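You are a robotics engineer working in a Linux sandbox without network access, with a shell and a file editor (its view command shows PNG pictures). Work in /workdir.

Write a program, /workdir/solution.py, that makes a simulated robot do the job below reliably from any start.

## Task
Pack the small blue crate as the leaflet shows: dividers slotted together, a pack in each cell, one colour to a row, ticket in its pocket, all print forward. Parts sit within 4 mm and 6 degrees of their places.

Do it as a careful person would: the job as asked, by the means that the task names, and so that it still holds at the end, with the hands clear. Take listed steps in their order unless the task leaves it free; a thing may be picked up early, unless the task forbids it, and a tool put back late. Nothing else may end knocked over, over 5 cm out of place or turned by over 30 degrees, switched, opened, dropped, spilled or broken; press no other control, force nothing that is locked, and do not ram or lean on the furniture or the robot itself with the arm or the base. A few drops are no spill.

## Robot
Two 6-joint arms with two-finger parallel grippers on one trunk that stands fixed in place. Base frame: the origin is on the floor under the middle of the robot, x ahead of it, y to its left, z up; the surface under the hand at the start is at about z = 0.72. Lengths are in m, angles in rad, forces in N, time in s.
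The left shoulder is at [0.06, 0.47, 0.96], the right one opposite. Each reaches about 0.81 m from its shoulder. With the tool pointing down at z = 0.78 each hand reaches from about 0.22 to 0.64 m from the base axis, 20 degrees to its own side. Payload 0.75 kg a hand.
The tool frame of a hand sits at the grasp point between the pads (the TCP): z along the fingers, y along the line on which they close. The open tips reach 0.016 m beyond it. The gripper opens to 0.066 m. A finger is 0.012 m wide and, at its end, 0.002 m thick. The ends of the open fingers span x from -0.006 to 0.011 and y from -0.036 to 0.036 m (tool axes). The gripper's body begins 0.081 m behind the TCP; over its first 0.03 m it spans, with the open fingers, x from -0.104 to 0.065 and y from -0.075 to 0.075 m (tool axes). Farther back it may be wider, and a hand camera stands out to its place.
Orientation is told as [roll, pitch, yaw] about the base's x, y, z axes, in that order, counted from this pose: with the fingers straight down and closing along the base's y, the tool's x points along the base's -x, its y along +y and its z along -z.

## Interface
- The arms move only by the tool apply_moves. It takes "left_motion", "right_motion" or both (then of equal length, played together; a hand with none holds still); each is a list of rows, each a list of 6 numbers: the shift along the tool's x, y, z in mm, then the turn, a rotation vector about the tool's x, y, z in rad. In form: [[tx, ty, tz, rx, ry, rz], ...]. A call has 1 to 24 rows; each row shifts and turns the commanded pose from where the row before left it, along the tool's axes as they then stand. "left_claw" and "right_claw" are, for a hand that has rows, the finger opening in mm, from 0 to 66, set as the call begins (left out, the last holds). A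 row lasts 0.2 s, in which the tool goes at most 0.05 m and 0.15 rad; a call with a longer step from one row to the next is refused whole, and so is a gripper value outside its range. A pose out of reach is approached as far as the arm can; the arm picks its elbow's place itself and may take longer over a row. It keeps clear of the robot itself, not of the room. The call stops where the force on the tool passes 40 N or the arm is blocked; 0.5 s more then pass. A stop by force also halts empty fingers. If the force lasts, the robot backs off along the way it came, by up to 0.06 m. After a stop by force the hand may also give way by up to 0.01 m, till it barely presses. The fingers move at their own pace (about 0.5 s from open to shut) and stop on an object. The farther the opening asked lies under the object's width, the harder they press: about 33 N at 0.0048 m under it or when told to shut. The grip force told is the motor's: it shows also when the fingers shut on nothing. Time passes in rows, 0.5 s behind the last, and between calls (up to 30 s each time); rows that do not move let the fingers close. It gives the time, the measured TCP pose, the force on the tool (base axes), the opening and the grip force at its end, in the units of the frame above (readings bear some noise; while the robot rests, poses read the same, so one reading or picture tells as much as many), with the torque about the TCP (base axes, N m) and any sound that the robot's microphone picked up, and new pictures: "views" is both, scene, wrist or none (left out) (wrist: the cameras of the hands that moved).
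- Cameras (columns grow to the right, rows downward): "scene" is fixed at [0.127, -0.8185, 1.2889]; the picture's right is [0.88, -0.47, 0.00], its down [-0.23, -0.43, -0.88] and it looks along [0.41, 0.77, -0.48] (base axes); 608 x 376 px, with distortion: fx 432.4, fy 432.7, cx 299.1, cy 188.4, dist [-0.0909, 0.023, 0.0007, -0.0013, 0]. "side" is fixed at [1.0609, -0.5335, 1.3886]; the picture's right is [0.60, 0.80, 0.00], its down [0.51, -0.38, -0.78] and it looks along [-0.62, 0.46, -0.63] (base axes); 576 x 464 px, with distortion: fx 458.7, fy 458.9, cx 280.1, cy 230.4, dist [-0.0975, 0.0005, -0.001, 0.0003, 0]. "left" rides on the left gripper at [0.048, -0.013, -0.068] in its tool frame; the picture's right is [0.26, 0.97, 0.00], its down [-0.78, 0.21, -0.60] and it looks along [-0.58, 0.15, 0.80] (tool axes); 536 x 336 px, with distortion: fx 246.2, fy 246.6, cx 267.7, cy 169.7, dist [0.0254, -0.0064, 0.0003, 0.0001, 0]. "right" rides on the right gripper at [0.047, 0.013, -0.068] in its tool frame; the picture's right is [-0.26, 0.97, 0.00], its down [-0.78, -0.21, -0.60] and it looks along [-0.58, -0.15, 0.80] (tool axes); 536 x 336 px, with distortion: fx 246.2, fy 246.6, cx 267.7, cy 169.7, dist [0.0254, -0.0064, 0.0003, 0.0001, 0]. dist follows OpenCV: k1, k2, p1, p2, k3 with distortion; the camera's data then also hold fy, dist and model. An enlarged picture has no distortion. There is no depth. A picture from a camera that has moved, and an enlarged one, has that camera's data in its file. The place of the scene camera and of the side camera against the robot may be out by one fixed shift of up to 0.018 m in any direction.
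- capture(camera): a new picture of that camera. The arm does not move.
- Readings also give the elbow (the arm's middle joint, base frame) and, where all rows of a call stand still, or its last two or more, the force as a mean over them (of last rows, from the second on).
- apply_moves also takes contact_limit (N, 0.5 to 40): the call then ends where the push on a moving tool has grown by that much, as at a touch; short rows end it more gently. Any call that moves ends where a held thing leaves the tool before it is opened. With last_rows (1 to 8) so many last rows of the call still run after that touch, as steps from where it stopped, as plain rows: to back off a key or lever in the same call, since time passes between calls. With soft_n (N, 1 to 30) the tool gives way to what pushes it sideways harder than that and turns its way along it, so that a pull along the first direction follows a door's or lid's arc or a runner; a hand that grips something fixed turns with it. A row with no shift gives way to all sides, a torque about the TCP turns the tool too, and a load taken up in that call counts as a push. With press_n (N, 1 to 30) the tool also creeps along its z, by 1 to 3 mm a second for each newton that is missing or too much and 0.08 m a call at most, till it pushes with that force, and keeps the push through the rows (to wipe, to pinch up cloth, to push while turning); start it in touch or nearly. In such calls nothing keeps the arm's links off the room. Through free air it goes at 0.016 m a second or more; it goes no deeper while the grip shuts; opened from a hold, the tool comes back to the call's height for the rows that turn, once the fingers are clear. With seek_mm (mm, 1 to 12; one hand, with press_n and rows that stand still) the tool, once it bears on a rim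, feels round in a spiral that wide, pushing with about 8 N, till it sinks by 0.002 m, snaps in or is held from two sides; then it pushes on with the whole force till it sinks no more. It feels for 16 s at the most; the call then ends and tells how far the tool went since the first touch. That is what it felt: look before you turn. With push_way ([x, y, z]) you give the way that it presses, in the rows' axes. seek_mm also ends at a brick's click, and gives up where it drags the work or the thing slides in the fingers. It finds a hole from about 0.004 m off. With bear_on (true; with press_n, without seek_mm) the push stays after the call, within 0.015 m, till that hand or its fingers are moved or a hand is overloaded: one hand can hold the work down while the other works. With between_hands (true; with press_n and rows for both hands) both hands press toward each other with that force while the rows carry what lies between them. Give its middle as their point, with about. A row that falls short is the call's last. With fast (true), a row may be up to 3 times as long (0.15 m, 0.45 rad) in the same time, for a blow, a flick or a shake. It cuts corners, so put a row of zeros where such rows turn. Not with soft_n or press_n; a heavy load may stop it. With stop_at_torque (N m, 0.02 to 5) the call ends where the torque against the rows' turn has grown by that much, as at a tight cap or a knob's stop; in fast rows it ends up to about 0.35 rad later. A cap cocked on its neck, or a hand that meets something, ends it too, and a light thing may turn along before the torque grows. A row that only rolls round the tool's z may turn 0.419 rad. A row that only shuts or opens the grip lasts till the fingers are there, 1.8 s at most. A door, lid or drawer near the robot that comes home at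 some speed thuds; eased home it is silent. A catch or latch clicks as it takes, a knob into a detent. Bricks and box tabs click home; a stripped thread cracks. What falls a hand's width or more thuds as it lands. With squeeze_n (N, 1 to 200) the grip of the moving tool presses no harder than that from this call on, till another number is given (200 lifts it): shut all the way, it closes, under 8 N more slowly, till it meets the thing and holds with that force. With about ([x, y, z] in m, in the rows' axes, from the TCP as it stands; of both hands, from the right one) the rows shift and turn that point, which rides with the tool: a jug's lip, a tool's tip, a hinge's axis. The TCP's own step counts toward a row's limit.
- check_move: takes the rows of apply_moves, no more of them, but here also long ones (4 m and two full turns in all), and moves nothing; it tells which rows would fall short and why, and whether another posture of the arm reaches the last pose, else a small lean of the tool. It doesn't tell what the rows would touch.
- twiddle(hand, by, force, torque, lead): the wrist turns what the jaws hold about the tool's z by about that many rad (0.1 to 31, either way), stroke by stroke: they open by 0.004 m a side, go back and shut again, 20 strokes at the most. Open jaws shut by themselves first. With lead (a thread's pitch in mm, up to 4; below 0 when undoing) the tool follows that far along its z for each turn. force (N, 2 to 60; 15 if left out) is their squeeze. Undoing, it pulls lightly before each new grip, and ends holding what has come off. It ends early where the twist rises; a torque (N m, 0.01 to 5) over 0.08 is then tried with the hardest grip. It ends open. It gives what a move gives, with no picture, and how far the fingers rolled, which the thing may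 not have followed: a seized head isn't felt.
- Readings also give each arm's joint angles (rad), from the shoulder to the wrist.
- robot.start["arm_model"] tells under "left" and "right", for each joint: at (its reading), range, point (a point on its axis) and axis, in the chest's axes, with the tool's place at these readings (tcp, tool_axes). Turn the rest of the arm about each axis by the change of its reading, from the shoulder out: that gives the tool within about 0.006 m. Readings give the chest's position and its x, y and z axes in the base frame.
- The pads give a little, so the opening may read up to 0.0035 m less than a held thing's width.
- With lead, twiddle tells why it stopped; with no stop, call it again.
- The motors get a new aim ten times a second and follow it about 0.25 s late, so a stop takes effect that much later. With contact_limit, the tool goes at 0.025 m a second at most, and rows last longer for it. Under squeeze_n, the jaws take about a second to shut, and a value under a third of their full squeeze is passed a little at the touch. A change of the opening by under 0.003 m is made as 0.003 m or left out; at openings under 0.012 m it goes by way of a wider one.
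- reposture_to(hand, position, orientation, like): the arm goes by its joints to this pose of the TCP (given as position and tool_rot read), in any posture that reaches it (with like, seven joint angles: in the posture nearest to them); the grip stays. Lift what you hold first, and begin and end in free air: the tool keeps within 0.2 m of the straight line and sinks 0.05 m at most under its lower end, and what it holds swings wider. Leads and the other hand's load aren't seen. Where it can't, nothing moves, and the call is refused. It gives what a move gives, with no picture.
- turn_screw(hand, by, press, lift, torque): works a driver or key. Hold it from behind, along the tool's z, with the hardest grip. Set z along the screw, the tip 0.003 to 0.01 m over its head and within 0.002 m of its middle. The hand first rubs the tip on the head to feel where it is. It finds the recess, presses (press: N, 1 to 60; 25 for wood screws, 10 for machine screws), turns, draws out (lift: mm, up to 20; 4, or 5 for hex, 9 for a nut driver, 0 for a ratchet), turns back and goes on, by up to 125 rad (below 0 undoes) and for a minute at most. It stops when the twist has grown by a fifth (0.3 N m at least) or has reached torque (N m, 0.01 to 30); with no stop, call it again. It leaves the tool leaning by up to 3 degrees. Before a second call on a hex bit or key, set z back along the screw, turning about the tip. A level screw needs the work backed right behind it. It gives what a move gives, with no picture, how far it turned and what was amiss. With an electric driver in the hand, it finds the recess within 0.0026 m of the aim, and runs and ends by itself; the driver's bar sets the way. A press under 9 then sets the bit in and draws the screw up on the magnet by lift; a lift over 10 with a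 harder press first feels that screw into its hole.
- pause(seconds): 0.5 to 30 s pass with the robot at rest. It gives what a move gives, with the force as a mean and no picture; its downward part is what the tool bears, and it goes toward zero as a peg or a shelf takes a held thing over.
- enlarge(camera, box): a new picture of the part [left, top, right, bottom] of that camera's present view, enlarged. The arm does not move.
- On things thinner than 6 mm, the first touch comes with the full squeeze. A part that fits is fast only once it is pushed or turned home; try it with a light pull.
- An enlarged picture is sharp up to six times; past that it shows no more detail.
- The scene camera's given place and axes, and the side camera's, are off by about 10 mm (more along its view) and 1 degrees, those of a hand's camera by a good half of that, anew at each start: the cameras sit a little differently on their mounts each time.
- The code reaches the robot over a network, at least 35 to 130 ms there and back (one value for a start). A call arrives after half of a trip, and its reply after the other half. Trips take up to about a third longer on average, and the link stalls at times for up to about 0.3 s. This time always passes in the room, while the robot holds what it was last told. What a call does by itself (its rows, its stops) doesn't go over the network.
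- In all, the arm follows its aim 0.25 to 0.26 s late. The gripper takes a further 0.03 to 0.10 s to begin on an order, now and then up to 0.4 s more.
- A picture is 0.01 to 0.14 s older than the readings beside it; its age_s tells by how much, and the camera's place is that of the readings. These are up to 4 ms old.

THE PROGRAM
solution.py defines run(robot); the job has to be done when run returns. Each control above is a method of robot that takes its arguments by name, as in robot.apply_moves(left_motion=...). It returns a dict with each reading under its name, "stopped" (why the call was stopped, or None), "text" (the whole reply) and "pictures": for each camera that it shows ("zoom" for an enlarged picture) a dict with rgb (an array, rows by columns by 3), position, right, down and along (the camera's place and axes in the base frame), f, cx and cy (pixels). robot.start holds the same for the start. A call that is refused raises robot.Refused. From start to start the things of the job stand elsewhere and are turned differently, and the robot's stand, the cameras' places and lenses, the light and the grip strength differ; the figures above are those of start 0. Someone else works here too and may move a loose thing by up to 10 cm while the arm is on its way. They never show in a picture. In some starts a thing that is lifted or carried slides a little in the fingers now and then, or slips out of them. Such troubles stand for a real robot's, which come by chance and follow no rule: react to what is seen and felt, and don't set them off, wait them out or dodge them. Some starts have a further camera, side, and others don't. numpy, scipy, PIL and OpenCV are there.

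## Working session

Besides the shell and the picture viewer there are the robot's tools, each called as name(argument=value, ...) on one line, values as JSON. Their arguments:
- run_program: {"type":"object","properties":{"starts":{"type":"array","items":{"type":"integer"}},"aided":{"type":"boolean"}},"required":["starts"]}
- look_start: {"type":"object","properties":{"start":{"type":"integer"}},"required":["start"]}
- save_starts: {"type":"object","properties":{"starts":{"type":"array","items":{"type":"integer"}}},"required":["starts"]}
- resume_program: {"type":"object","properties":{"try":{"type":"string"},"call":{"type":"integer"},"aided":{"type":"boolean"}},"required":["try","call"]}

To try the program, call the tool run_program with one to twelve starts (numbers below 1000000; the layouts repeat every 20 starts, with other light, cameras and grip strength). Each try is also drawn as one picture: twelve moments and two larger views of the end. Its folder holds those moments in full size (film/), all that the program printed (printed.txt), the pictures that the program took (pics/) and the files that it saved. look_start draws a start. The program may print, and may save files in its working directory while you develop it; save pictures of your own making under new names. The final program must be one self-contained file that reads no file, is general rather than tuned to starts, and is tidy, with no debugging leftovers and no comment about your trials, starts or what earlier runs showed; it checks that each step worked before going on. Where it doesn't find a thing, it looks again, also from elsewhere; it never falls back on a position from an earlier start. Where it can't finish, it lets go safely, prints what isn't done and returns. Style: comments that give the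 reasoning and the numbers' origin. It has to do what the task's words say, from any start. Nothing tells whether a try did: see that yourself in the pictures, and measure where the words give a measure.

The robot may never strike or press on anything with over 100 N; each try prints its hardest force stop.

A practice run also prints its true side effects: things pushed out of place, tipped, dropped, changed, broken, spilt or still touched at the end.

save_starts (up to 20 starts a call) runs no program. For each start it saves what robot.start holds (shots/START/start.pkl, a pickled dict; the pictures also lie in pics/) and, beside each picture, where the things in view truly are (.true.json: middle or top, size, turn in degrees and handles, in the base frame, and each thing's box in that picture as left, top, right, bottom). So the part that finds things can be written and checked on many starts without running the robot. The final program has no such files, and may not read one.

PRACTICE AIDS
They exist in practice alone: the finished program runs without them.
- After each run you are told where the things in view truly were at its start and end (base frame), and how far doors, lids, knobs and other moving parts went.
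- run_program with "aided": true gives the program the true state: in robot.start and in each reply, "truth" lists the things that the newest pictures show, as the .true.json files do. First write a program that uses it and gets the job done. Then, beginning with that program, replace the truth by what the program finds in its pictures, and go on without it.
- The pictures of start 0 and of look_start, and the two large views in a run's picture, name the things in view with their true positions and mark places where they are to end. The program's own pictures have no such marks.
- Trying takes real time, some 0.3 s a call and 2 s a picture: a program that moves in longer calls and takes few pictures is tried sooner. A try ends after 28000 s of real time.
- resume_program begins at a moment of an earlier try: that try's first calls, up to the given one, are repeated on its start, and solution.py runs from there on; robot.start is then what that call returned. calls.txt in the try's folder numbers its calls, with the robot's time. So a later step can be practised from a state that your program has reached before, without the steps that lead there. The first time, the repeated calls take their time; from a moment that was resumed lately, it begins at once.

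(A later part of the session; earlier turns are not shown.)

```bash
cd /workdir; cat src/30_vision.py src/40_things.py
```

```text
# ---------------------------------------------------------------------------
# Vision: things are unions of boxes, found and measured by their edges
# ---------------------------------------------------------------------------

def box(x, y, z, radius=0):
    """A box between these bounds (mm), its edges rounded by the radius."""
    return [min(x), min(y), min(z), max(x), max(y), max(z), radius]


class Shape:
    """A union of boxes, with points spaced along its edges and a test for its colour.

    The light comes from above, so as a rule a top face stands out from the side face below it, along a crease.
    """

    def __init__(self, boxes, is_own=None, spacing=5, fewest=1, creased=True):
        self.boxes, self.is_own, self.creased = np.array(boxes, float) * MM, is_own, creased
        self.corners = np.where(CORNERS < 0, self.boxes[:, :3].min(0), self.boxes[:, 3:6].max(0))
        rows, axes = [], np.eye(3)
        for bounds in self.boxes:
            middle, half = (bounds[3:6] + bounds[:3]) / 2, (bounds[3:6] - bounds[:3]) / 2 - bounds[6]
            for axis, one, two in itertools.product(range(3), (-1, 1), (-1, 1)):
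                along, first, second = axes[axis], one * axes[axis - 2], two * axes[axis - 1]
                count = max(fewest, round(2 * half[axis] / (spacing * MM)))
                rows += [np.r_[middle + half * (first + second + along * ((2 * k + 1) / count - 1)),
                               along, first, second, bounds[6]] for k in range(count)]
        rows = np.array(rows)
        corners = rows[:, :3] + rows[:, 12:] * (rows[:, 6:9] + rows[:, 9:12])
        # Where another box adjoins, there is no edge.
        buried = [self.contains(corners + 0.35 * MM * (one * rows[:, 6:9] + two * rows[:, 9:12]))
                  for one, two in ((1, -1), (-1, 1), (1, 1))]
        self.edges = rows[~np.any(buried, 0)]

    def contains(self, points, margin=0):
        points = points[..., None, :]
        return ((points > self.boxes[:, :3] - margin) & (points < self.boxes[:, 3:6] + margin)).all(-1).any(-1)

    def first_hit(self, eye, points):
        """Where the rays from the eye through the points first meet the shape; 1 is at the point itself."""
        rays = points - eye
        per_metre = (1 / np.where(abs(rays) < 1e-9, 1e-9, rays)).astype(np.float32)
        inset = 0.3 * self.boxes[:, 6:] + 0.05 * MM         # a rounded edge lies 1 - cos 45 radii inside its box
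        low = (self.boxes[:, :3] + inset - eye).astype(np.float32)
        high = (self.boxes[:, 3:6] - inset - eye).astype(np.float32)
        enter = np.zeros((len(points), len(low)), np.float32)
        leave = np.full_like(enter, np.inf)
        for axis in range(3):
            one, two = per_metre[:, axis, None] * low[:, axis], per_metre[:, axis, None] * high[:, axis]
            enter, leave = np.maximum(enter, np.minimum(one, two)), np.minimum(leave, np.maximum(one, two))
        return np.where(enter < leave, enter, np.inf).min(1)


def touches(points, solids, margin):
    """Which of the points lie within a margin of any of these (shape, pose)."""
    flat = points.reshape(-1, 3)
    columns, touching = flat.T.astype(np.float32, order="C"), np.zeros(len(flat), bool)
    for shape, pose in solids:
        bounds = apply(pose, shape.corners + margin * CORNERS).astype(np.float32)[..., None]
        near = np.flatnonzero(((columns > bounds.min(0)) & (columns < bounds.max(0))).all(0))
        touching[near] |= shape.contains(apply(inverse(pose), flat[near]), margin)
    return touching.reshape(points.shape[:-1])


class View:
    """A picture and the pose of its camera in the base frame."""

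    def __init__(self, camera, picture, pose):
        self.camera, self.picture, self.pose = camera, picture, pose
        # In the camera's axes: the (shape, pose) of the robot's limbs at that moment, and the spread of its own pose.
        self.limbs, self.spread = [], np.zeros((6, 0))
        self.rgb = np.asarray(picture["rgb"], np.float32)
        self.size = np.array(self.rgb.shape[1::-1])
        self.focal = np.array([picture["f"], picture.get("fy", picture["f"])])
        self.centre = np.array([picture["cx"], picture["cy"]]) - 0.5     # told from the first pixel's corner
        self.distortion = np.array(picture.get("dist", np.zeros(5)), float)

    def repainted(self, rgb):
        return View(self.camera, dict(self.picture, rgb=rgb), self.pose)

    def add_limb(self, shape, pose):
        self.limbs.append((shape, inverse(self.pose) @ pose))

    def screens(self, solids):
        return [*solids, *((shape, self.pose @ pose) for shape, pose in self.limbs)]

    def project(self, points):
        local = apply(inverse(self.pose), points)
        # Far outside the picture the distortion's formula would fold back into it, hence the clipping.
        x, y = np.moveaxis(np.clip(local[..., :2] / np.maximum(local[..., 2:], MM), -1.6, 1.6), -1, 0)
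        k1, k2, p1, p2, k3 = self.distortion
        r = x * x + y * y
        gain = 1 + r * (k1 + r * (k2 + r * k3))
        return self.centre + self.focal * np.stack([x * gain + 2 * p1 * x * y + p2 * (r + 2 * x * x),
                                                    y * gain + p1 * (r + 2 * y * y) + 2 * p2 * x * y], -1)

    def shows(self, points):
        pixels = self.project(points)
        return (self.depth(points) > 0.02) & ((pixels > 3) & (pixels < self.size - 4)).all(-1)

    def sees(self, points, solids):
        """Whether the points are in the picture and hidden by none of these (shape, pose)."""
        clear = [shape.first_hit(apply(inverse(pose), self.pose[:3, 3]), apply(inverse(pose), points)) > 1
                 for shape, pose in self.screens(solids)]
        return np.all([self.shows(points), *clear], 0)

    def depth(self, points):
        return (points - self.pose[:3, 3]) @ self.pose[:3, 2]

    def on_level(self, pixels, height):
        """Where the rays through these pixels come down to that height."""
        flat = cv2.undistortPoints(((pixels - self.centre) / self.focal)[:, None], np.eye(3), self.distortion)[:, 0]
        rays = np.c_[flat, np.ones(len(flat))] @ self.pose[:3, :3].T
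        return self.pose[:2, 3] + rays[:, :2] * (height - self.pose[2, 3]) / np.minimum(rays[:, 2:], -0.01)

    def colours(self, pixels):
        pixels = np.asarray(pixels, np.float32)
        if not pixels.size:
            return np.zeros(pixels.shape[:-1] + (3,), np.float32)
        grid = pixels.reshape(len(pixels), -1, 2)
        return cv2.remap(self.rgb, grid, None, cv2.INTER_CUBIC, borderMode=cv2.BORDER_REPLICATE).reshape(
            pixels.shape[:-1] + (3,))

    def outlines(self):
        """All edges of the picture, once for each side: pixel, outward normal, colours inside and outside."""
        smooth = cv2.GaussianBlur(self.rgb, (0, 0), 0.7)
        dx, dy = (cv2.Scharr(smooth, -1, *order, scale=1 / 32) for order in ((1, 0), (0, 1)))
        strength = np.sqrt((dx * dx + dy * dy).sum(2))
        angle = np.arctan2(cv2.GaussianBlur((2 * dx * dy).sum(2), (0, 0), 1.3),
                           cv2.GaussianBlur((dx * dx - dy * dy).sum(2), (0, 0), 1.3)) / 2
        normals = np.dstack([np.cos(angle), np.sin(angle)])
        pixels = np.dstack(np.meshgrid(*map(np.arange, self.size))).astype(np.float32)
        before, after = (cv2.remap(strength, pixels + side * normals, None, cv2.INTER_LINEAR) for side in (-1, 1))
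        crest = (strength > 0.6 * LEAST_CONTRAST) & (strength >= before) & (strength > after)
        one, two = (cv2.remap(smooth, pixels + side * normals, None, cv2.INTER_LINEAR)[crest] for side in (-1.5, 1.5))
        shift = ((after - before) / (2 * (2 * strength - before - after) + 1e-6))[crest, None]
        pixels, normals = pixels[crest] + shift * normals[crest], normals[crest]
        return np.r_[pixels, pixels], np.r_[normals, -normals], np.r_[one, two], np.r_[two, one]


LEAST_CONTRAST = 6      # grey levels a pixel; the cameras' grain stays under this

# Shares of a shape's edges that a fit finds in the pictures. Blur and shade hide about a quarter of them even from a
# right fit; a crate that is out by one of its windows still matches up to 0.55, and any shape about 0.2 by chance.
SURE, GOOD, FAIR, ROUGH, CHANCE = 0.7, 0.55, 0.4, 0.3, 0.2

Edges = collections.namedtuple("Edges", "points slopes offsets width floor view")
Fit = collections.namedtuple("Fit", "pose share least_share count covariance edges matched")


def is_robot(colours):
    """The arms and fingers are a dark grey."""
    brightest = colours.max(-1)
    return (brightest < 80) & (brightest - colours.min(-1) < 8 + 0.2 * brightest)


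def visible_edges(view, shape, pose, others):
    """The shape's edge points that this camera should see, with their direction and outward normal.

    Also tells which of them are outlines, and which have none of the shape behind them.
    """
    eye = apply(inverse(pose), view.pose[:3, 3])
    rows = shape.edges[view.shows(apply(pose, shape.edges[:, :3]))]
    middles, along, first, second, radius = np.split(rows, [3, 6, 9, 12], 1)
    sight = eye - middles
    one, two = (sight * first).sum(1), (sight * second).sum(1)
    outline = (one > 0) != (two > 0)
    crease = ((first + second)[:, 2] > 0.5) & (np.minimum(one, two) > 0.15 * np.hypot(one, two))
    normals = unit(np.cross(sight, along))
    normals *= np.sign(np.where(outline, (normals * (first + second)).sum(1), -normals[:, 2]))[:, None]
    bulge = np.where(outline[:, None], normals, unit(first + second))
    keep = outline | (crease & shape.creased)
    points, along, normals, bulge, radius, outline = (
        part[keep] for part in (middles + bulge * radius, along, normals, bulge, radius, outline))

    # An edge is blurred over about two pixels to either side, so that much has to be in view.
    depth = view.depth(apply(pose, points))
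    aside = normals * 2 * depth[:, None] / view.focal[0]
    behind = shape.first_hit(eye, points + aside + 0.3 * radius * normals)
    keep = shape.first_hit(eye, points + bulge * (0.3 * radius + 0.1 * MM)) > 1 - 0.3 * MM / depth
    keep &= (behind > 1 + MM / depth) | ~outline if shape.creased else np.isinf(behind)
    keep &= np.isfinite(shape.first_hit(eye, points - 0.7 * aside))      # a narrower face is lost in the blur
    for other, other_pose in view.screens(others):
        into = inverse(other_pose) @ pose
        for side in (-1, 1):
            keep &= other.first_hit(apply(into, eye), apply(into, points + side * aside)) > 1
    return points[keep], along[keep], normals[keep], outline[keep], np.isinf(behind[keep])


def find_edges(view, shape, pose, reach, others=()):
    """For each visible edge point, the offsets (pixels) of the three nearest edges in the picture that could be it."""
    points, along, normals, outline, free = visible_edges(view, shape, pose, others)
    pixels = view.project(apply(pose, points))
    tangents = unit(view.project(apply(pose, points + 0.1 * MM * along)) - pixels)
    across = tangents[:, ::-1] * [1, -1]
    scale = ((view.project(apply(pose, points + 0.1 * MM * normals)) - pixels) * across).sum(1) / (0.1 * MM)
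    across, scale = across * np.sign(scale)[:, None], abs(scale)
    # The colours across each edge are read every half pixel, on three lines side by side to quieten the grain.
    width = np.clip(reach * scale, 2, 40)
    span = np.ceil(width.max(initial=2)) + 2
    steps = np.arange(-span, span + 0.1, 0.5)
    line = pixels[:, None] + steps[:, None] * across[:, None]
    left, middle, right = (view.colours(line + shift * tangents[:, None]) for shift in (-1.2, 0, 1.2))
    profile = (left + middle + right) / 3
    change = np.linalg.norm(profile[:, 2:] - profile[:, :-2], axis=2)
    before, here, after = change[:, 2:-4], change[:, 3:-3], change[:, 4:-2]
    inside, outside = profile[:, :-8], profile[:, 8:]
    good = (here >= before) & (here > after) & (here > LEAST_CONTRAST) & (abs(steps[4:-4]) <= width[:, None])
    good &= np.linalg.norm(right - left, axis=2)[:, 4:-4] < 0.9 * here + 4       # it runs the way it should
    good &= shape.is_own(inside, outside, outline[:, None], free[:, None])
    good &= here > 0.3 * (here * good).max(1, keepdims=True, initial=0)         # much fainter ones are shading
    offsets = np.where(good, steps[4:-4] + 0.25 * (after - before) / np.maximum(2 * here - before - after, 1e-6), 1e3)
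    offsets = np.take_along_axis(offsets, np.argsort(abs(offsets), 1)[:, :3], 1)
    # An edge that is missing where the picture is dark may be hidden by an arm, so it doesn't count.
    keep = good.any(1) | ~is_robot(profile[:, len(steps) // 2 + np.array([-4, 4])]).any(1)
    slopes = np.c_[normals, np.cross(points, normals)] * scale[:, None]
    floor = np.hypot(0.5, 0.2 * MM * scale)         # the pictures' and the models' own inexactness
    return Edges(points[keep], slopes[keep], offsets[keep], width[keep], floor[keep], np.full(keep.sum(), view))


def nearest_miss(shifts, offsets):
    misses = shifts[..., None] - offsets
    return np.take_along_axis(misses, abs(misses).argmin(-1)[..., None], -1)[..., 0]


def fit(views, shape, pose, spread, reaches, others=()):
    """Move the shape from this pose until its edges lie on those of the pictures.

    The columns of spread are the changes of pose that are to be expected (one standard deviation each, in the
    shape's axes); reaches tell how far from each edge to search (mm), round by round.
    """
    # Where a camera's own pose is in doubt, the shape may lie that much differently in its view alone.
    apart = block_diag(*(carried(inverse(pose) @ view.pose) @ view.spread for view in views))
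    spreads, poses = [np.c_[spread, rows] for rows in np.split(apart, len(views))], [pose] * len(views)
    freedoms = 6 + apart.shape[1]
    moved, information = np.zeros(freedoms), np.eye(freedoms)
    for number, reach in enumerate(reaches):
        found = [find_edges(view, shape, seen, reach * MM, others) for view, seen in zip(views, poses)]
        edges = Edges(*map(np.concatenate, zip(*found)))
        slopes = np.concatenate([some.slopes @ columns for some, columns in zip(found, spreads)])
        step, narrowing = np.zeros(freedoms), (2, 3, 4, 6, 8)       # edges count within ever less of the reach
        if number == 0 and len(slopes):
            # Neighbouring edges look alike, so begin with the best of many guesses, not with the nearest edges.
            random = np.random.default_rng(0)
            guesses = random.normal(size=(2000, freedoms)) * np.linspace(0, 1.5, 2000)[:, None]
            some = random.permutation(len(slopes))[:250]
            misses = nearest_miss(guesses @ slopes[some].T, edges.offsets[some]) / (edges.width[some] / 4)
            step, narrowing = guesses[(2 / (1 + misses ** 2)).sum(1).argmax()], (4, 4, 5, 6, 8)
        for part in narrowing:
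            scatter = np.maximum(edges.width / part, edges.floor)
            misses = nearest_miss(slopes @ step, edges.offsets)
            # Neighbouring points err together, so four of them count as one.
            weights = 0.25 / (scatter * (1 + (misses / scatter) ** 2)) ** 2
            information = np.eye(freedoms) + slopes.T @ (slopes * weights[:, None])
            step = step - np.linalg.solve(information, moved + step + slopes.T @ (weights * misses))
        moved, pose = moved + step, pose @ twist(spread @ step[:6])
        poses = [seen @ twist(columns @ step) for seen, columns in zip(poses, spreads)]
    matched = abs(nearest_miss(slopes @ step, edges.offsets)) < 2 * edges.floor
    covariance = spread @ np.linalg.inv(information)[:6, :6] @ spread.T
    # A view that shows next to nothing of what the others show is blocked, and doesn't count.
    shares = {view: matched[edges.view == view].mean() for view in set(edges.view)}
    counted = np.array([shares[view] >= 0.25 * max(shares.values()) for view in edges.view], bool)
    matched &= counted
    # A card that is out along its length still matches on its long edges; only the share in that direction drops.
    holds = slopes[:, :6] * (counted / edges.floor)[:, None] / 4
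    least = eigvalsh(np.eye(6) + holds[matched].T @ holds[matched], np.eye(6) + holds.T @ holds)[0]
    return Fit(pose, matched.sum() / max(counted.sum(), 1), least, matched.sum(), covariance, edges, matched)


def spread_about(pivot, shifts, turns):
    """A spread of shifts (mm) along and turns (degrees) about the axes of a pivot, given in the shape's frame."""
    return carried(pivot) * np.r_[np.broadcast_to(shifts, 3) * MM, np.broadcast_to(turns, 3) * DEG]


def spread_of(covariance):
    values, vectors = np.linalg.eigh(covariance)
    return vectors * np.sqrt(np.maximum(values, 0))


def search_upright(views, is_own, lines, middle, radius, cell, count):
    """The likeliest places (x, y, yaw up to a half turn) of an upright thing within a radius of the middle.

    lines are its level edges: (height, direction of the outward normal in quarter turns, distance from the
    thing's middle, length). Every edge of the pictures votes for the places at which it would be one of these.
    """
    votes = {}
    for number, view in enumerate(views):
        pixels, normals, inside, outside = view.outlines
        own = is_own(inside, outside, True, True) | is_own(inside, outside, False, False)
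        own &= ~is_robot(inside) & ~is_robot(outside)
        for height in {line[0] for line in lines} if own.any() else ():
            places = view.on_level(pixels[own], height)
            tangents = unit(view.on_level(pixels[own] + normals[own, ::-1] * [-1, 1], height) - places)
            near = np.linalg.norm(places - middle, axis=1) < radius
            votes[number, height] = (places[near] - middle) @ [1, 1j], (tangents[near] @ [1, 1j]) * 1j
    size = 2 * int(radius / cell) + 3
    best, best_yaw = np.zeros((size, size), np.float32), np.zeros((size, size))
    for yaw in np.arange(0, np.pi, 2 * cell / max(line[3] for line in lines)):
        score, turn = np.zeros((size, size), np.float32), np.exp(1j * yaw)
        for (_, level), (places, normals) in votes.items():
            for height, quarter, distance, length in lines:
                if height == level:
                    facing = (normals / (turn * 1j ** quarter)).real > np.cos(10 * DEG)
                    spots = (places[facing] / turn - distance * 1j ** quarter) / cell
                    marks = np.zeros_like(score)
                    marks[np.rint(spots.imag).astype(int).clip(-(size // 2), size // 2) + size // 2,
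                          np.rint(spots.real).astype(int).clip(-(size // 2), size // 2) + size // 2] = 1
                    score += cv2.blur(marks, (round(length / cell) | 1, 1)[::1 if quarter % 2 else -1]) * length
        back = cv2.getRotationMatrix2D((size // 2, size // 2), -yaw / DEG, 1)
        score = cv2.warpAffine(cv2.GaussianBlur(score, (0, 0), 0.8), back, (size, size))
        best, best_yaw = np.maximum(best, score), np.where(score > best, yaw, best_yaw)
    found = []
    while len(found) < count and best.max() > 0:
        peak = np.array(cv2.minMaxLoc(best)[3])
        yaw = best_yaw[peak[1], peak[0]]
        found.append((*(middle + (peak - size // 2) * cell), yaw))
        # The same edges also vote for places farther along them. Across, the cards stand 0.04 m apart.
        along = 0.4 * max(line[3] for line in lines) / cell * np.array([np.cos(yaw), np.sin(yaw)])
        cv2.line(best, (peak - along).astype(int), (peak + along).astype(int), 0, int(0.03 / cell))
    return found

# ---------------------------------------------------------------------------
# The things of the job; sizes in mm, measured on enlarged pictures of them
# ---------------------------------------------------------------------------

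TABLE = 0.72
BOTH = (-1, 1)


def colour_test(hues, saturations):
    """A test whether the hue (degrees) and the saturation of colours lie between these bounds."""
    def test(colours):
        red, green, blue = np.moveaxis(colours, -1, 0)
        hue = np.arctan2(np.sqrt(3) * (green - blue), 2 * red - green - blue) / DEG
        saturation = 1 - colours.min(-1) / np.maximum(colours.max(-1), 1)
        return (hue >= hues[0]) & (hue <= hues[1]) & (saturation >= saturations[0]) & (saturation <= saturations[1])
    return test


def is_blue(colours):
    """The crate has two to four times as much blue as red; half as much again is more than a colour cast gives."""
    return colours[..., 2] - colours[..., 0] > 0.2 * (colours[..., 2] + colours[..., 0]) + 6


def edge_test(is_own, stands_out):
    """A test whether colours could lie inside and outside an edge of a thing.

    An edge is an outline or else a crease; it is free where no part of the thing lies behind it. A thing stands
    out if little round it has its colour. Along a crease the top face is the brighter one, by a seventh at least.
    """
    def test(inside, outside, outline, free):
        beyond = is_own(outside)
        return is_own(inside) & np.where(
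            outline, ~(beyond & free & stands_out), beyond & (inside.sum(-1) > 1.15 * outside.sum(-1)))
    return test


def is_paper_edge(inside, outside, outline, free):
    """Paper has no colour to tell it from the floor and the bags, but it is brighter."""
    is_grey = colour_test((-180, 180), (0, 0.33))
    return is_grey(inside) & ~is_robot(inside) & (
        (outline & ~is_grey(outside)) | (inside.sum(-1) > 1.15 * outside.sum(-1)))


def crate_boxes():
    """The crate's origin is under its middle, x along it, and the pocket (its front) faces -y."""
    boxes = [box((-138, 138), (-76.5, 76.5), (0, 6)), box((-42.4, 42.4), (-80, -85), (26, 82)),
             box((-40, 40), (-93.4, -90.4), (30, 62), 1)]
    for side in BOTH:
        long_wall, short_wall = (side * 76.5, side * 80), (side * 138, side * 141.5)
        for band in ((0, 18), (41, 47), (70, 82)):
            boxes += [box((-141.5, 141.5), long_wall, band), box(short_wall, (-76.5, 76.5), band)]
        boxes += [box((k * 13.9 - 2.75, k * 13.9 + 2.75), long_wall, (18, 70)) for k in range(-10, 11)]
        boxes += [box(short_wall, (k * 15.5 - 2.75, k * 15.5 + 2.75), (18, 70)) for k in range(-5, 6)]
        boxes += [box((-146, 146), (side * 76.5, side * 84.5), (79.5, 88), 0.9),
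                  box((side * 138, side * 146), (-84.5, 84.5), (79.5, 88), 0.9),
                  box((side * 36.5, side * 40), (-84.5, -93.4), (30, 71), 1)]
        for groove, rib in itertools.product(BOTH, BOTH):
            boxes += [box((groove * 46 + rib * 2.3, groove * 46 + rib * 5.3), (side * 76.5, side * 71.5), (5, 66), 1),
                      box((side * 138, side * 133), (groove * 25.5 + rib * 2.3, groove * 25.5 + rib * 5.3), (5, 66), 1)]
    return boxes


CRATE = Shape(crate_boxes(), edge_test(is_blue, True))
CRATE_HULL = Shape([box((-146, 146), (-84.5, 84.5), (79.5, 88), 0.9), box((-141.5, 141.5), (-80, 80), (0, 81))],
                   CRATE.is_own, creased=False)
CRATE_WALLS = Shape([box((-146, 146), (side * 76.5, side * 84.5), (0, 88)) for side in BOTH]
                    + [box((side * 138, side * 146), (-84.5, 84.5), (0, 88)) for side in BOTH]
                    + [box((x * 40.7, x * 51.3), (y * 71.5, y * 76.5), (0, 66)) for x in BOTH for y in BOTH]
                    + [box((x * 133, x * 138), (y * 20.2, y * 30.8), (0, 66)) for x in BOTH for y in BOTH]
                    + [box((-40, 40), (-93.4, -84.5), (30, 71))])
CRATE_LINES = [(TABLE + height * MM, quarter, halves[quarter % 2] * MM, 2 * halves[1 - quarter % 2] * MM)
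               for height, halves in ((88, (146, 84.5)), (0, (141.5, 80))) for quarter in range(4)]


def slotted(half, slot, whole, split):
    """The boxes of a divider: one level is whole, the other is split by two slots."""
    tabs = (-half, -slot - 2), (2 - slot, slot - 2), (slot + 2, half)
    return [box((-half, half), (-1.5, 1.5), whole)] + [box(tab, (-1.5, 1.5), split) for tab in tabs]


class Kind:
    """A kind of part. Its origin is under its middle, x along it, and its print faces -y.

    shape is what the cameras measure, pinched is that in the fingers, and solid is all of it. bite is how far below
    its top it is held, lettering the height of its largest print, and lean by how many degrees it may stand aslant.

    On its way in it stops at stages: the height of its foot, and how far out that may be along, across and upward.
    They lie just above and just below the ledges on which it could catch (the rim at 88 mm, the dividers at 76, the
    grooves at 66, the pocket at 71 and 62), so that a catch is too light to turn it in the fingers.
    """

    is_pack = False

    def __init__(self, name, boxes, is_own, bite, homes, stages, lettering=0, lean=0.3):
        self.name, self.bite, self.stages, self.lettering, self.lean = name, bite * MM, stages, lettering * MM, lean
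        self.shape = self.pinched = self.solid = Shape(boxes, is_own, 3, 3)
        self.half, self.half_thickness, self.height = self.shape.boxes[:, 3:6].max(0)
        self.foot = np.array([[side * self.half, 0, 0] for side in BOTH])
        self.homes = [upright(x * MM, y * MM, z * MM, yaw * DEG) for x, y, z, yaw in homes]

    def ways_round(self, home):
        """The dividers bear no print, so either way round will do for them."""
        return [home, home @ HALF_TURN] if self in DIVIDERS else [home]


class PackKind(Kind):
    """The clear bag shows no steady edges, so a pack is measured by its header card, which the fingers flatten."""

    is_pack = True

    def __init__(self, name, is_own, row):
        header, flattened = (box((-43.3, 43.3), (-half, half), (109, 136), half / 2) for half in (3, 1.8))
        super().__init__(name, [header], edge_test(is_own, False), 18, [(x, row, 6, 0) for x in (0, -92, 92)],
                         [(93, 2.5, 2, 4), (62, 5, 5, 5), (9.5, 1.8, 1.8, 2.5)], lettering=116.5)
        self.pinched = Shape([flattened], self.shape.is_own, 3, 3)
        self.solid = Shape([header, box((-38, 38), (-21, 21), (0, 70)), box((-39, 39), (-12, 12), (70, 92))])


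# The hues are read off the pictures and widened for the cameras' colour casts. The homes (x, y, z, yaw) are those of
# the leaflet: cells of 92 x 51 mm on a floor 6 mm thick, green at the back, red at the front.
CARDBOARD = edge_test(colour_test((15, 44), (0.2, 1)), False)
LONG = Kind("long divider", slotted(137, 46, (0, 35), (35, 70)), CARDBOARD, 22, [(0, y, 6, 0) for y in (-25.5, 25.5)],
            [(94, 1.2, 3, 4), (82, 3, 3, 3.5), (71, 4, 1.2, 3), (60, 4, 2, 3.5), (48, 5, 5, 5), (4, 16, 5, 5)])
SHORT = Kind("short divider", slotted(75.5, 25.5, (35, 70), (0, 35)), CARDBOARD, 18, [(x, 0, 6, 90) for x in (-46, 46)],
             [(94, 1.2, 2, 4), (82, 2, 1.3, 3.5), (70, 3, 1.3, 3.5), (56, 5, 5, 5), (4, 16, 5, 5)])
GREEN = PackKind("green pack", colour_test((75, 170), (0.12, 1)), 51)
YELLOW = PackKind("yellow pack", colour_test((36, 64), (0.2, 1)), 0)
RED = PackKind("red pack", colour_test((-20, 22), (0.25, 1)), -51)
TICKET = Kind("ticket", [box((-34, 34), (-1, 1), (0, 72))], is_paper_edge, 14, [(0, -87.4, 40, 0)],
              [(94, 2.5, 1.5, 4), (77, 1.6, 2, 4), (66, 3, 1.2, 3), (55, 3, 3, 4), (42, 2, 2, 2.5)],
              lettering=44.5, lean=2)
DIVIDERS, PRINTED = [LONG, SHORT], [GREEN, YELLOW, RED, TICKET]
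KINDS = DIVIDERS + PRINTED      # in the leaflet's order

# The robot's limbs, from its description and as the cameras show them. A hand with its fingers a little open, in the
# tool's axes: the fingers in three steps, rail, camera, drive, wrist.
HAND = Shape([box((-3, 10), (-9, 9), (-8, 16)), box((-10, 15), (-19, 19), (-36, -8)),
              box((-22, 24), (-30, 30), (-78, -36)), box((-20, 24), (-76, 76), (-100, -78)),
              box((46, 68), (-26, 26), (-100, -68)), box((-114, -20), (-23, 23), (-125, -96)),
              box((-35, 46), (-35, 35), (-230, -100))], spacing=12)
UPPER_ARM = Shape([box((-40, 20), (-25, 25), (0, 120)), box((-64, -10), (-13, 13), (120, 250)),
                   box((-85, 20), (-30, 30), (250, 325))], spacing=400)
FOREARM = Shape([box((-22, 22), (-32, 32), (0, 50)), box((-13, 13), (-13, 13), (50, 140)),
                 box((-24, 24), (-30, 30), (140, 320))], spacing=400)


@functools.cache
def fingers(opening):
    """The two fingers at an opening (mm), as their own camera sees them: they widen from the tips to the rail."""
    return Shape([box((-4 - 0.17 * back, 10 + 0.2 * back), (side * opening / 2, side * (opening / 2 + 0.45 * back)),
                      (16 - back, 26 - back)) for back in range(10, 90, 10) for side in BOTH], spacing=100)
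```

```bash
cd /workdir; cat src/70_plan.py
```

```text
# ---------------------------------------------------------------------------
# Planning: the shoulders are far apart, so what a hand reaches decides the way
# ---------------------------------------------------------------------------

# A grip is the tool's pose in the frame of what it holds; a place is a pose in the crate's frame.
Leg = collections.namedtuple("Leg", "arm grip place")
Route = collections.namedtuple("Route", "cost part home legs")

HOVER = TABLE + 0.098       # a part's foot at this height clears the crate's rim by 10 mm,
CARRY = TABLE + 0.165       # and at this one the packs by 23 mm
PINCH = 0.01                # the pads bear about this far beyond the TCP

# Costs weigh risks; a grip that leans by 28 degrees counts 1. These are for standing a pack down for a new grip,
# for sliding the crate, and for a part that can't get home without a further slide.
RELAY, SLIDE, STUCK = 5, 15, 60

# The room (rad) that joints keep for corrections: in the next route, in routes after a slide, which may end some
# millimetres off, and at spots on the table, where there is a choice.
ROOM_NOW, ROOM_LATER, ROOM_AMPLE = 0.07, 0.1, 0.14

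# The next pack's header lies in the plane between the fingers, so there they are sampled more finely.
HAND_POINTS = np.r_[HAND.edges[HAND.edges[:, 2] > -0.126, :3], np.unique(fingers(3).edges[:, :3] * [1, 0, 1], axis=0)]


def pinch_at(place, tilt, shift=0):
    """The tool pinching an upright sheet at a place, leaning and shifted along the sheet toward its own x."""
    return place @ DOWN @ frame([shift, 0, 0], [0, -tilt * DEG, 0]) @ frame([0, 0, -PINCH])


# The crate is slid by its rim, pinched between the grooves and beside the pocket.
RIM_GRIPS = np.array([pinch_at(upright(x, y, 0.072, yaw + flip), tilt)
                      for flip in (0, np.pi) for tilt in range(-36, 37, 18) for side in BOTH
                      for x, y, yaw in ((side * 0.142, 0, np.pi / 2), (0, 0.0805, 0),
                                        (-0.075, side * 0.0805, 0), (0.075, side * 0.0805, 0))])


@functools.cache
def grips_of(kind):
    """The ways to hold a part by its top, and their costs.

    Upright, central and deep is surest. Leaning and shifting gain reach, and a shallow bite leaves room to lean.
    """
    ways = [(flip, tilt, shift, bite) for flip in (0, np.pi) for tilt in range(-48, 49, 12)
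            for shift in {0, 0.022 * np.sign(tilt)} for bite in {kind.bite, kind.bite if kind.is_pack else 0.01}]
    grips = [pinch_at(upright(0, 0, kind.height - bite, flip), tilt, shift) for flip, tilt, shift, bite in ways]
    costs = [(tilt / 28) ** 2 + 0.6 * bool(shift) + (bite < kind.bite) for _, tilt, shift, bite in ways]
    return np.array(grips), np.array(costs)


def tool_costs(arm, tools, reserve, solids=()):
    """The cost of tool poses: it rises near a joint's end, and is infinite within the reserve or in a collision."""
    room = arm.room(tools)
    usable = room > reserve
    if solids:
        usable[usable] = ~touches(apply_each(tools[usable], HAND_POINTS), solids, 2 * MM).any(1)
    return np.where(usable, (np.maximum(0.4 - room, 0) / 0.18) ** 2, np.inf)


def grip_costs(arm, kind, poses, reserve, solids=()):
    """For each of these poses of a part, the cost of lifting it off or setting it down there with each grip."""
    grips, costs = grips_of(kind)
    hovering = poses.copy()
    hovering[..., 2, 3] = HOVER
    return costs + np.maximum(tool_costs(arm, poses[..., None, :, :] @ grips, reserve, solids),
                              tool_costs(arm, hovering[..., None, :, :] @ grips, reserve))


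def aloft(arm, pose, grip):
    """The tool's pose that carries a part high over this place, leaning toward the shoulder as far as reach needs."""
    foot = frame([*pose[:2, 3], CARRY])
    axis = unit(np.cross([0, 0, 1], arm.shoulder - foot[:3, 3]))
    tools = np.array([foot @ frame(turn=axis * lean * DEG) @ frame(turn=pose[:3, :3]) @ grip for lean in range(15)])
    return tools[np.minimum(arm.room(tools), 0.12).argmax()]


class Planner:
    """Chooses the next part, the hands and grips that take it home, and a place for the crate that allows it."""

    def __init__(self, bench, arms):
        self.bench, self.arms = bench, list(arms.values())
        self.spots = self.shared_spots()

    def shared_spots(self):
        """Poses of a pack on the table that both hands reach, and each hand's grip costs there."""
        poses = np.array([upright(x, y, TABLE, yaw * DEG) for x in MAP_X[::2] for y in MAP_Y[::2]
                          if max(np.linalg.norm(arm.shoulder[:2] - [x, y]) for arm in self.arms) < 0.75
                          for yaw in range(0, 360, 20)])
        costs = {arm: grip_costs(arm, RED, poses, ROOM_AMPLE) for arm in self.arms}
        shared = np.all([np.isfinite(cost).any(1) for cost in costs.values()], 0)
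        return poses[shared], {arm: cost[shared] for arm, cost in costs.items()}

    def routes(self, part, home, reserve):
        """The ways to take a part home: in one hand or, for a pack, by standing it on the table for a new grip."""
        bench, kind = self.bench, part.kind
        grips, solids = grips_of(kind)[0], bench.solids(part)
        first = {arm: grip_costs(arm, kind, part.pose, reserve, solids) for arm in self.arms}
        for arm, place in itertools.product(self.arms, kind.ways_round(home)):
            costs = first[arm] + grip_costs(arm, kind, bench.crate @ place, reserve, solids)
            yield Route(costs.min(), part, home, [Leg(arm, grips[costs.argmin()], place)])
        if not kind.is_pack:
            return
        last = {arm: grip_costs(arm, kind, bench.crate @ home, reserve, solids) for arm in self.arms}
        spots, there = self.spots
        # A pack's foot is 76 x 42 mm, and it needs a centimetre of bare table all round.
        footprints = apply_each(spots, np.array([[x, y, 0.02] for x in np.linspace(-0.048, 0.048, 5)
                                                 for y in (-0.03, 0, 0.03)]))
        things = [(CRATE_HULL, bench.crate)] + solids
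        free = np.flatnonzero(bench.is_bare(footprints).all(1))
        free = free[~touches(footprints[free], things, 0.003).any(1)]
        crowding = 4 * touches(footprints[free], things, 0.015).mean(1)
        for giver, taker in itertools.product(self.arms, repeat=2) if len(free) else ():
            # Collisions take long to check, so only the spots that are best for reach get that far.
            rough = crowding + (first[giver] + there[giver][free]).min(1) + (there[taker][free] + last[taker]).min(1)
            some = np.argsort(rough)[:30]
            if np.isfinite(rough.min()):
                poses = spots[free[some]]
                down = first[giver] + grip_costs(giver, kind, poses, ROOM_AMPLE, solids)
                up = grip_costs(taker, kind, poses, ROOM_AMPLE, solids) + last[taker]
                costs = RELAY + crowding[some] + down.min(1) + up.min(1)
                best = costs.argmin()
                legs = [Leg(giver, grips[down[best].argmin()], inverse(bench.crate) @ poses[best]),
                        Leg(taker, grips[up[best].argmin()], home)]
                yield Route(costs[best], part, home, legs)

    def next_route(self, kind, reserve):
        """The cheapest way to fill the kind's vacant place that is hardest to reach, or None.

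        A part that stands in the crate but off its place comes first.
        """
        bench = self.bench
        astray = [part for part in bench.loose(kind) if bench.holds(part.pose)][:1]
        home = bench.nearest_home(*astray) if astray else max(bench.vacant(kind), key=lambda home: min(
            np.linalg.norm((bench.crate @ home)[:3, 3] - arm.shoulder) for arm in self.arms))
        routes = [route for part in astray or bench.loose(kind) for route in self.routes(part, home, reserve)]
        return min((route for route in routes if np.isfinite(route.cost)), key=lambda route: route.cost, default=None)

    def total_cost(self, crate):
        """What all remaining routes would cost with the crate in this pose; infinite if there is no first one."""
        trial, total = copy.copy(self), 0
        trial.bench = bench = copy.copy(self.bench)
        bench.parts = [copy.copy(part) for part in bench.parts]
        bench.set_crate(crate)
        for kind in KINDS:
            while bench.loose(kind) and (route := trial.next_route(kind, ROOM_LATER)):
                route.part.pose, route.part.home = crate @ route.home, route.home
                total += route.cost
            if bench.loose(kind):
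                total += STUCK * len(bench.loose(kind)) if len(bench.packed()) > len(self.bench.packed()) else np.inf
        return total

    def rough_costs(self, crates):
        """The same for many poses at once, by reach alone."""
        bench, total = self.bench, np.zeros(len(crates))
        for kind in filter(bench.loose, KINDS):
            firsts = [np.min([grip_costs(arm, kind, part.pose, ROOM_LATER, bench.solids(part))
                              for part in bench.loose(kind)], 0) for arm in self.arms]
            for home in bench.vacant(kind):
                hands = apply_each(home @ grips_of(kind)[0], HAND_POINTS)
                clear = ~touches(hands, [(CRATE_WALLS, np.eye(4))], 0).any(1)
                costs = [np.minimum(first, RELAY if kind.is_pack else STUCK)
                         + grip_costs(arm, kind, crates @ end, ROOM_LATER)
                         for arm, first in zip(self.arms, firsts) for end in kind.ways_round(home)]
                total += np.array(costs)[..., clear].min((0, 2), initial=STUCK)
        return total

    def crate_paths(self):
        """The slides that keep the crate on bare table, each as three poses on the way, and their costs.

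        Reach is gained mostly toward the robot. A turn costs as much as a shift by the way that the crate's ends go.
        """
        start = self.bench.crate
        steps = np.array(list(itertools.product(np.arange(-14, 7) * 0.012, np.arange(-10, 11) * 0.012,
                                                np.arange(-6, 7) * 8 * DEG)))
        paths = np.array([[upright(*start[:2, 3] + share * step[:2], TABLE, yaw_of(start) + share * step[2])
                           for share in (0.33, 0.67, 1)] for step in steps])
        rim = CRATE_HULL.edges[CRATE_HULL.edges[:, 2] > 0.085, :3]
        outlines = apply_each(paths, rim[::3] * [1.03, 1.08, 0.5])      # wider by the pocket, and at its height
        loose = self.bench.part_solids(*self.bench.packed())
        clear = (self.bench.is_bare(outlines) & ~touches(outlines, loose, 0.005)).all((1, 2))
        return paths[clear], SLIDE + np.linalg.norm(steps[clear] * [60, 60, 9], axis=1)

    def rim_grip(self, path):
        """The hand and grip that can slide the crate along this path, or None."""
        bench = self.bench
        # A pull whose line passes near the crate's middle twists the pinch least.
        pull = unit(apply(inverse(bench.crate), path[-1, :3, 3]))
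        twisting = 20 * abs(np.cross(RIM_GRIPS[:, :3, 3], pull)[:, 2]) + 6 * (1 + RIM_GRIPS[:, 2, 2])
        tools = np.array([raised(bench.crate, 0.06), *path, raised(path[-1], 0.06)])[:, None] @ RIM_GRIPS
        costs = {arm: twisting + tool_costs(arm, tools, ROOM_LATER).max(0)
                 + tool_costs(arm, bench.crate @ RIM_GRIPS, ROOM_LATER, bench.part_solids())
                 + tool_costs(arm, path[-1] @ RIM_GRIPS, ROOM_LATER, bench.part_solids(*bench.packed()))
                 for arm in self.arms}
        arm = min(costs, key=lambda arm: costs[arm].min())
        leg = Leg(arm, RIM_GRIPS[costs[arm].argmin()], inverse(bench.crate) @ path[-1])
        return leg if np.isfinite(costs[arm].min()) else None

    def crate_slide(self):
        """The slide of the crate that makes the rest of the job cheapest, or None where none pays."""
        best, least = None, self.total_cost(self.bench.crate)
        paths, costs = self.crate_paths()
        rough = costs + self.rough_costs(paths[:, -1])
        promising = np.argsort(rough)[:np.count_nonzero(rough < least)]
        # The first few are nearly alike, so the closer look skips more and more of them.
        for k in promising[np.unique(np.geomspace(1, len(promising), 16).astype(int)) - 1] if len(promising) else ():
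            leg = self.rim_grip(paths[k])
            if leg and rough[k] < least and (cost := costs[k] + self.total_cost(paths[k, -1])) < least:
                best, least = leg, cost
        return best
```

run_program(starts=[249,269])

```text
start 249: the program ran to its end; ended at 1703 s after 903 calls; force stops 0; side effects: none; picture: runs/024_start249/film.png
truly, at the start (base frame, m): small crate middle [0.381, -0.146, 0.764], turned 166.0 degrees; long divider middle [0.374, -0.327, 0.765], turned 5.0 degrees; short divider middle [0.381, -0.406, 0.765], turned 5.0 degrees; long divider middle [0.378, -0.366, 0.765], turned 5.0 degrees; short divider middle [0.385, -0.446, 0.765], turned 5.0 degrees; order ticket middle [0.389, -0.487, 0.766], turned 5.0 degrees; garlic pack middle [0.344, 0.226, 0.794], turned -85.0 degrees; garlic pack middle [0.434, 0.129, 0.794], turned -83.0 degrees; garlic pack middle [0.254, 0.323, 0.794], turned -86.0 degrees; salted pack middle [0.409, 0.341, 0.794], turned -80.0 degrees; salted pack middle [0.279, 0.111, 0.794], turned -82.0 degrees; salted pack middle [0.332, 0.332, 0.794], turned -83.0 degrees; chilli pack middle [0.267, 0.217, 0.794], turned -80.0 degrees; chilli pack middle [0.356, 0.12, 0.794], turned -86.0 degrees; chilli pack middle [0.421, 0.235, 0.794], turned -82.0 degrees; flavour tray middle [0.344, 0.226, 0.727], turned -83.0 degrees
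truly, at the end (base frame, m): small crate middle [0.385, -0.088, 0.764], turned 165.0 degrees; long divider middle [0.377, -0.117, 0.761], turned 165.0 degrees; short divider middle [0.339, -0.08, 0.761], turned -105.0 degrees; long divider middle [0.39, -0.068, 0.761], turned 165.0 degrees; short divider middle [0.428, -0.104, 0.761], turned -105.0 degrees; order ticket middle [0.406, -0.009, 0.796], turned 165.0 degrees; garlic pack middle [0.371, -0.142, 0.794], turned 165.0 degrees; garlic pack middle [0.283, -0.119, 0.794], turned 162.0 degrees; garlic pack middle [0.459, -0.167, 0.794], turned 165.0 degrees; salted pack middle [0.295, -0.069, 0.794], turned 165.0 degrees; salted pack middle [0.472, -0.115, 0.794], turned 165.0 degrees; salted pack middle [0.381, -0.093, 0.794], turned 165.0 degrees; chilli pack middle [0.396, -0.044, 0.794], turned 165.0 degrees; chilli pack middle [0.485, -0.066, 0.794], turned 165.0 degrees; chilli pack middle [0.308, -0.019, 0.794], turned 166.0 degrees; bench scale power button middle [0.474, 0.558, 0.747], slid to -0.0 (shut 0.0, open 0.002)
truly, parts that move: bench scale power button slides from 0 (shut) to 2 (open) mm: -0 at the start, -0 to -0 on the way, -0 at the end; bench scale tare button slides from 0 (shut) to 2 (open) mm: -0 at the start, -0 to -0 on the way, -0 at the end
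[116] TROUBLE INJECT moved 15.2 -58.0 0.0 0.0 0.0 0.0
[154] TROUBLE the views of the crate don't agree
[154] PRINT Setback: the views of the crate don't agree.
[903] PRINT The crate is packed.

start 269: the program ran to its end; ended at 1741 s after 819 calls; force stops 0; side effects: none; picture: runs/024_start269/film.png
truly, at the start (base frame, m): small crate middle [0.381, -0.146, 0.764], turned 166.0 degrees; long divider middle [0.374, -0.327, 0.765], turned 5.0 degrees; short divider middle [0.381, -0.406, 0.765], turned 5.0 degrees; long divider middle [0.378, -0.366, 0.765], turned 5.0 degrees; short divider middle [0.385, -0.446, 0.765], turned 5.0 degrees; order ticket middle [0.389, -0.487, 0.766], turned 5.0 degrees; garlic pack middle [0.344, 0.226, 0.794], turned -85.0 degrees; garlic pack middle [0.434, 0.129, 0.794], turned -83.0 degrees; garlic pack middle [0.254, 0.323, 0.794], turned -86.0 degrees; salted pack middle [0.409, 0.341, 0.794], turned -80.0 degrees; salted pack middle [0.279, 0.111, 0.794], turned -82.0 degrees; salted pack middle [0.332, 0.332, 0.794], turned -83.0 degrees; chilli pack middle [0.267, 0.217, 0.794], turned -80.0 degrees; chilli pack middle [0.356, 0.12, 0.794], turned -86.0 degrees; chilli pack middle [0.421, 0.235, 0.794], turned -82.0 degrees; flavour tray middle [0.344, 0.226, 0.727], turned -83.0 degrees
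truly, at the end (base frame, m): small crate middle [0.383, -0.09, 0.764], turned 166.0 degrees; long divider middle [0.376, -0.119, 0.761], turned 166.0 degrees; short divider middle [0.337, -0.082, 0.761], turned -104.0 degrees; long divider middle [0.388, -0.069, 0.761], turned 165.0 degrees; short divider middle [0.427, -0.106, 0.761], turned -104.0 degrees; order ticket middle [0.403, -0.011, 0.796], turned 166.0 degrees; garlic pack middle [0.37, -0.142, 0.794], turned 166.0 degrees; garlic pack middle [0.284, -0.122, 0.794], turned 153.0 degrees; garlic pack middle [0.459, -0.167, 0.794], turned 166.0 degrees; salted pack middle [0.293, -0.072, 0.794], turned 165.0 degrees; salted pack middle [0.471, -0.118, 0.794], turned 166.0 degrees; salted pack middle [0.382, -0.092, 0.794], turned 165.0 degrees; chilli pack middle [0.392, -0.044, 0.794], turned 167.0 degrees; chilli pack middle [0.486, -0.069, 0.794], turned 166.0 degrees; chilli pack middle [0.306, -0.021, 0.794], turned 166.0 degrees; stiff open pouch middle [0.475, 0.76, 0.815], turned -95.0 degrees
truly, parts that move: bench scale power button slides from 0 (shut) to 2 (open) mm: -0 at the start, -0 to -0 on the way, -0 at the end
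[115] TROUBLE INJECT moved 15.3 -58.0 0.0 0.0 0.0 0.0
[152] TROUBLE the views of the crate don't agree
[152] PRINT Setback: the views of the crate don't agree.
[687]    judged red pack OFF -3.2 1.1 -0.0 -0.0 -0.1 0.9 0.66 0.51/122
[819] PRINT The crate is packed.
```

```bash
cd /workdir; grep -n -E "judged|inspect|pack (left|right)" runs/024_start269/log.txt | cut -c1-170
```

```text
40:[271]    judged long divider ok 0.4 -0.4 0.4 -0.0 0.1 0.1 0.73 0.41/228
51:[306]    judged long divider ok -0.9 0.1 0.3 0.0 0.1 0.1 0.63 0.36/211
52:[306] inspect
53:[319]    judged long divider ok 0.4 0.2 1.0 -0.1 -0.0 0.1 0.81 0.59/593
54:[319]    judged long divider ok -0.1 0.7 1.3 -0.0 -0.0 0.1 0.72 0.52/572
64:[354]    judged short divider ok 1.0 -0.0 0.3 0.0 -0.0 -0.0 0.90 0.73/114
74:[385]    judged short divider ok -0.9 0.2 -0.0 0.0 0.1 -0.2 0.91 0.49/126
75:[385] inspect
76:[397]    judged long divider ok -0.3 0.4 0.9 -0.1 -0.0 -0.1 0.88 0.69/565
77:[397]    judged long divider ok -0.2 0.7 1.1 -0.0 -0.0 0.1 0.78 0.57/547
78:[397]    judged short divider ok -0.1 0.4 -0.5 0.0 -0.0 0.0 0.78 0.65/251
79:[397]    judged short divider ok 0.1 0.6 0.2 0.0 -0.0 -0.2 0.95 0.81/322
80:[397] green pack left from 259.1 322.0 727.5 -0.1 -0.2 -86.8 to 183.8 -50.0 0.0 0.0 0.0 -85.4 grip 0.0 0.0 128.0 0.0 180.0 0.0
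85:[417] green pack right from 218.7 4.1 720.5 0.1 -0.0 80.3 to -92.0 51.0 6.0 0.0 0.0 0.0 grip 0.0 0.0 128.0 0.0 180.0 0.0
92:[446]    judged green pack ok -0.5 0.3 0.2 -0.1 -0.0 -0.1 0.60 0.47/113
93:[446] green pack left from 348.4 224.5 726.8 -0.1 -0.1 -84.9 to 184.6 -51.1 0.0 0.0 0.0 -85.5 grip 0.0 0.0 128.0 0.0 180.0 0.0
98:[467] green pack right from 219.5 4.7 720.0 0.0 -0.0 80.1 to 0.0 51.0 6.0 0.0 0.0 0.0 grip 0.0 0.0 128.0 0.0 180.0 0.0
105:[495]    judged green pack ok -0.0 -0.9 0.1 0.1 -0.1 0.5 0.68 0.50/129
106:[495] green pack left from 437.4 127.7 724.8 0.1 0.1 -83.2 to 184.3 -51.2 0.0 0.0 0.0 -85.4 grip 0.0 0.0 128.0 0.0 180.0 0.0
111:[516] green pack right from 220.1 6.2 720.1 -0.0 0.1 79.8 to 92.0 51.0 6.0 0.0 0.0 0.0 grip 0.0 0.0 128.0 0.0 180.0 0.0
118:[544]    judged green pack ok -1.5 0.7 -0.0 0.0 0.1 1.0 0.72 0.59/134
119:[544] inspect
120:[557]    judged green pack ok -0.5 1.2 0.7 0.1 0.1 0.0 0.71 0.56/290
121:[557]    judged green pack ok -0.1 -0.8 0.5 0.1 0.1 0.3 0.76 0.62/313
122:[557]    judged green pack ok -1.3 0.8 0.3 0.1 -0.1 0.6 0.80 0.66/283
123:[557] yellow pack right from 283.2 110.9 727.4 0.1 0.0 -81.4 to -92.0 0.0 6.0 0.0 0.0 0.0 grip 4.1 0.0 127.1 0.0 -156.0 0.0
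130:[586]    judged yellow pack ok 0.2 1.1 0.3 0.1 -0.1 0.5 0.70 0.56/129
131:[586] yellow pack left from 336.1 330.9 727.3 0.2 -0.0 -83.5 to 0.0 0.0 6.0 0.0 0.0 0.0 grip 5.9 0.0 126.1 0.0 -144.0 0.0
138:[614]    judged yellow pack ok 0.9 -2.4 0.1 -0.1 -0.1 -0.4 0.93 0.86/143
139:[614] yellow pack left from 413.6 339.4 726.5 0.0 0.0 -80.7 to 92.0 0.0 6.0 0.0 0.0 0.0 grip 4.1 0.0 127.1 0.0 -156.0 0.0
146:[640]    judged yellow pack ok -0.8 0.7 0.4 -0.1 -0.2 -0.1 0.89 0.72/139
147:[640] inspect
148:[653]    judged green pack ok -0.5 1.1 0.6 0.1 -0.1 0.1 0.72 0.55/297
149:[653]    judged green pack ok -0.2 -1.0 0.5 0.1 -0.2 0.4 0.72 0.54/297
150:[653]    judged green pack ok -1.4 0.8 0.4 0.1 -0.1 0.5 0.72 0.53/238
151:[653]    judged yellow pack ok 0.7 -1.6 0.5 -0.0 0.0 -0.4 0.86 0.68/333
152:[653]    judged yellow pack ok 0.2 0.8 0.3 -0.0 0.0 0.4 0.85 0.64/306
153:[653]    judged yellow pack ok -0.6 0.9 0.3 -0.1 -0.1 -0.1 0.85 0.64/273
154:[653] red pack right from 360.2 118.6 727.3 -0.1 -0.1 -86.6 to -92.0 -51.0 6.0 0.0 0.0 0.0 grip 5.9 0.0 126.1 0.0 -144.0 0.0
162:[687]    judged red pack OFF -3.2 1.1 -0.0 -0.0 -0.1 0.9 0.66 0.51/122
163:[687] red pack right from 491.1 -71.8 726.0 0.1 -0.1 166.4 to -92.0 -51.0 6.0 0.0 0.0 0.0 grip 4.1 0.0 127.1 0.0 -156.0 0.0
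168:[705]    judged red pack ok -1.7 0.1 0.1 -0.0 0.4 0.2 0.69 0.45/128
169:[705] red pack left from 271.1 216.5 727.2 0.0 -0.1 -80.3 to 0.0 -51.0 6.0 0.0 0.0 0.0 grip 4.1 0.0 127.1 0.0 -156.0 0.0
176:[732]    judged red pack ok 1.9 -0.3 0.3 0.0 0.0 0.0 0.73 0.57/109
177:[732] red pack left from 425.3 234.0 727.4 0.0 -0.1 -81.8 to 92.0 -51.0 6.0 0.0 0.0 0.0 grip 0.0 0.0 128.0 0.0 180.0 0.0
184:[756]    judged red pack ok -0.3 0.8 0.6 0.0 0.1 0.1 0.80 0.64/121
185:[756] inspect
186:[769]    judged green pack ok -0.5 1.2 0.8 0.1 0.1 0.0 0.71 0.51/284
187:[769]    judged green pack ok -0.4 -0.9 0.4 0.1 -0.1 0.4 0.74 0.57/296
188:[769]    judged yellow pack ok 0.5 -1.4 0.5 0.0 0.1 -0.5 0.86 0.66/335
189:[769]    judged yellow pack ok 0.2 1.0 0.4 -0.0 0.1 0.1 0.87 0.65/314
190:[769]    judged yellow pack ok -1.0 1.1 0.6 0.1 0.1 -0.5 0.87 0.67/285
191:[769]    judged red pack ok 1.7 -0.2 0.3 -0.0 -0.0 -0.2 0.86 0.69/353
192:[769]    judged red pack ok -2.5 1.1 0.4 -0.1 0.1 0.8 0.82 0.68/320
193:[769]    judged red pack ok 0.3 -0.5 0.4 -0.0 0.1 0.1 0.87 0.73/346
204:[806]    judged ticket ok 0.4 2.2 0.0 -0.1 -0.0 -0.4 0.92 0.66/83
205:[806] inspect
206:[819]    judged green pack ok -0.6 1.2 0.6 0.1 0.1 0.0 0.70 0.50/283
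207:[819]    judged green pack ok -0.1 -0.8 0.5 0.1 -0.0 0.3 0.77 0.59/311
208:[819]    judged yellow pack ok 0.6 -1.5 0.5 -0.1 0.2 -0.4 0.84 0.67/326
209:[819]    judged yellow pack ok 0.1 1.0 0.4 -0.0 0.1 0.1 0.81 0.66/315
210:[819]    judged yellow pack ok -0.7 1.0 0.4 -0.0 -0.1 -0.2 0.81 0.64/289
211:[819]    judged red pack ok 2.0 -0.3 0.1 -0.0 0.2 1.0 0.84 0.66/319
212:[819]    judged red pack ok -2.5 1.1 0.4 -0.1 0.1 0.7 0.81 0.65/295
213:[819]    judged red pack ok 0.3 -0.8 0.2 -0.1 0.1 0.1 0.84 0.70/296
214:[819]    judged ticket ok 0.6 1.5 0.9 -0.5 0.1 0.1 0.61 0.41/104
```

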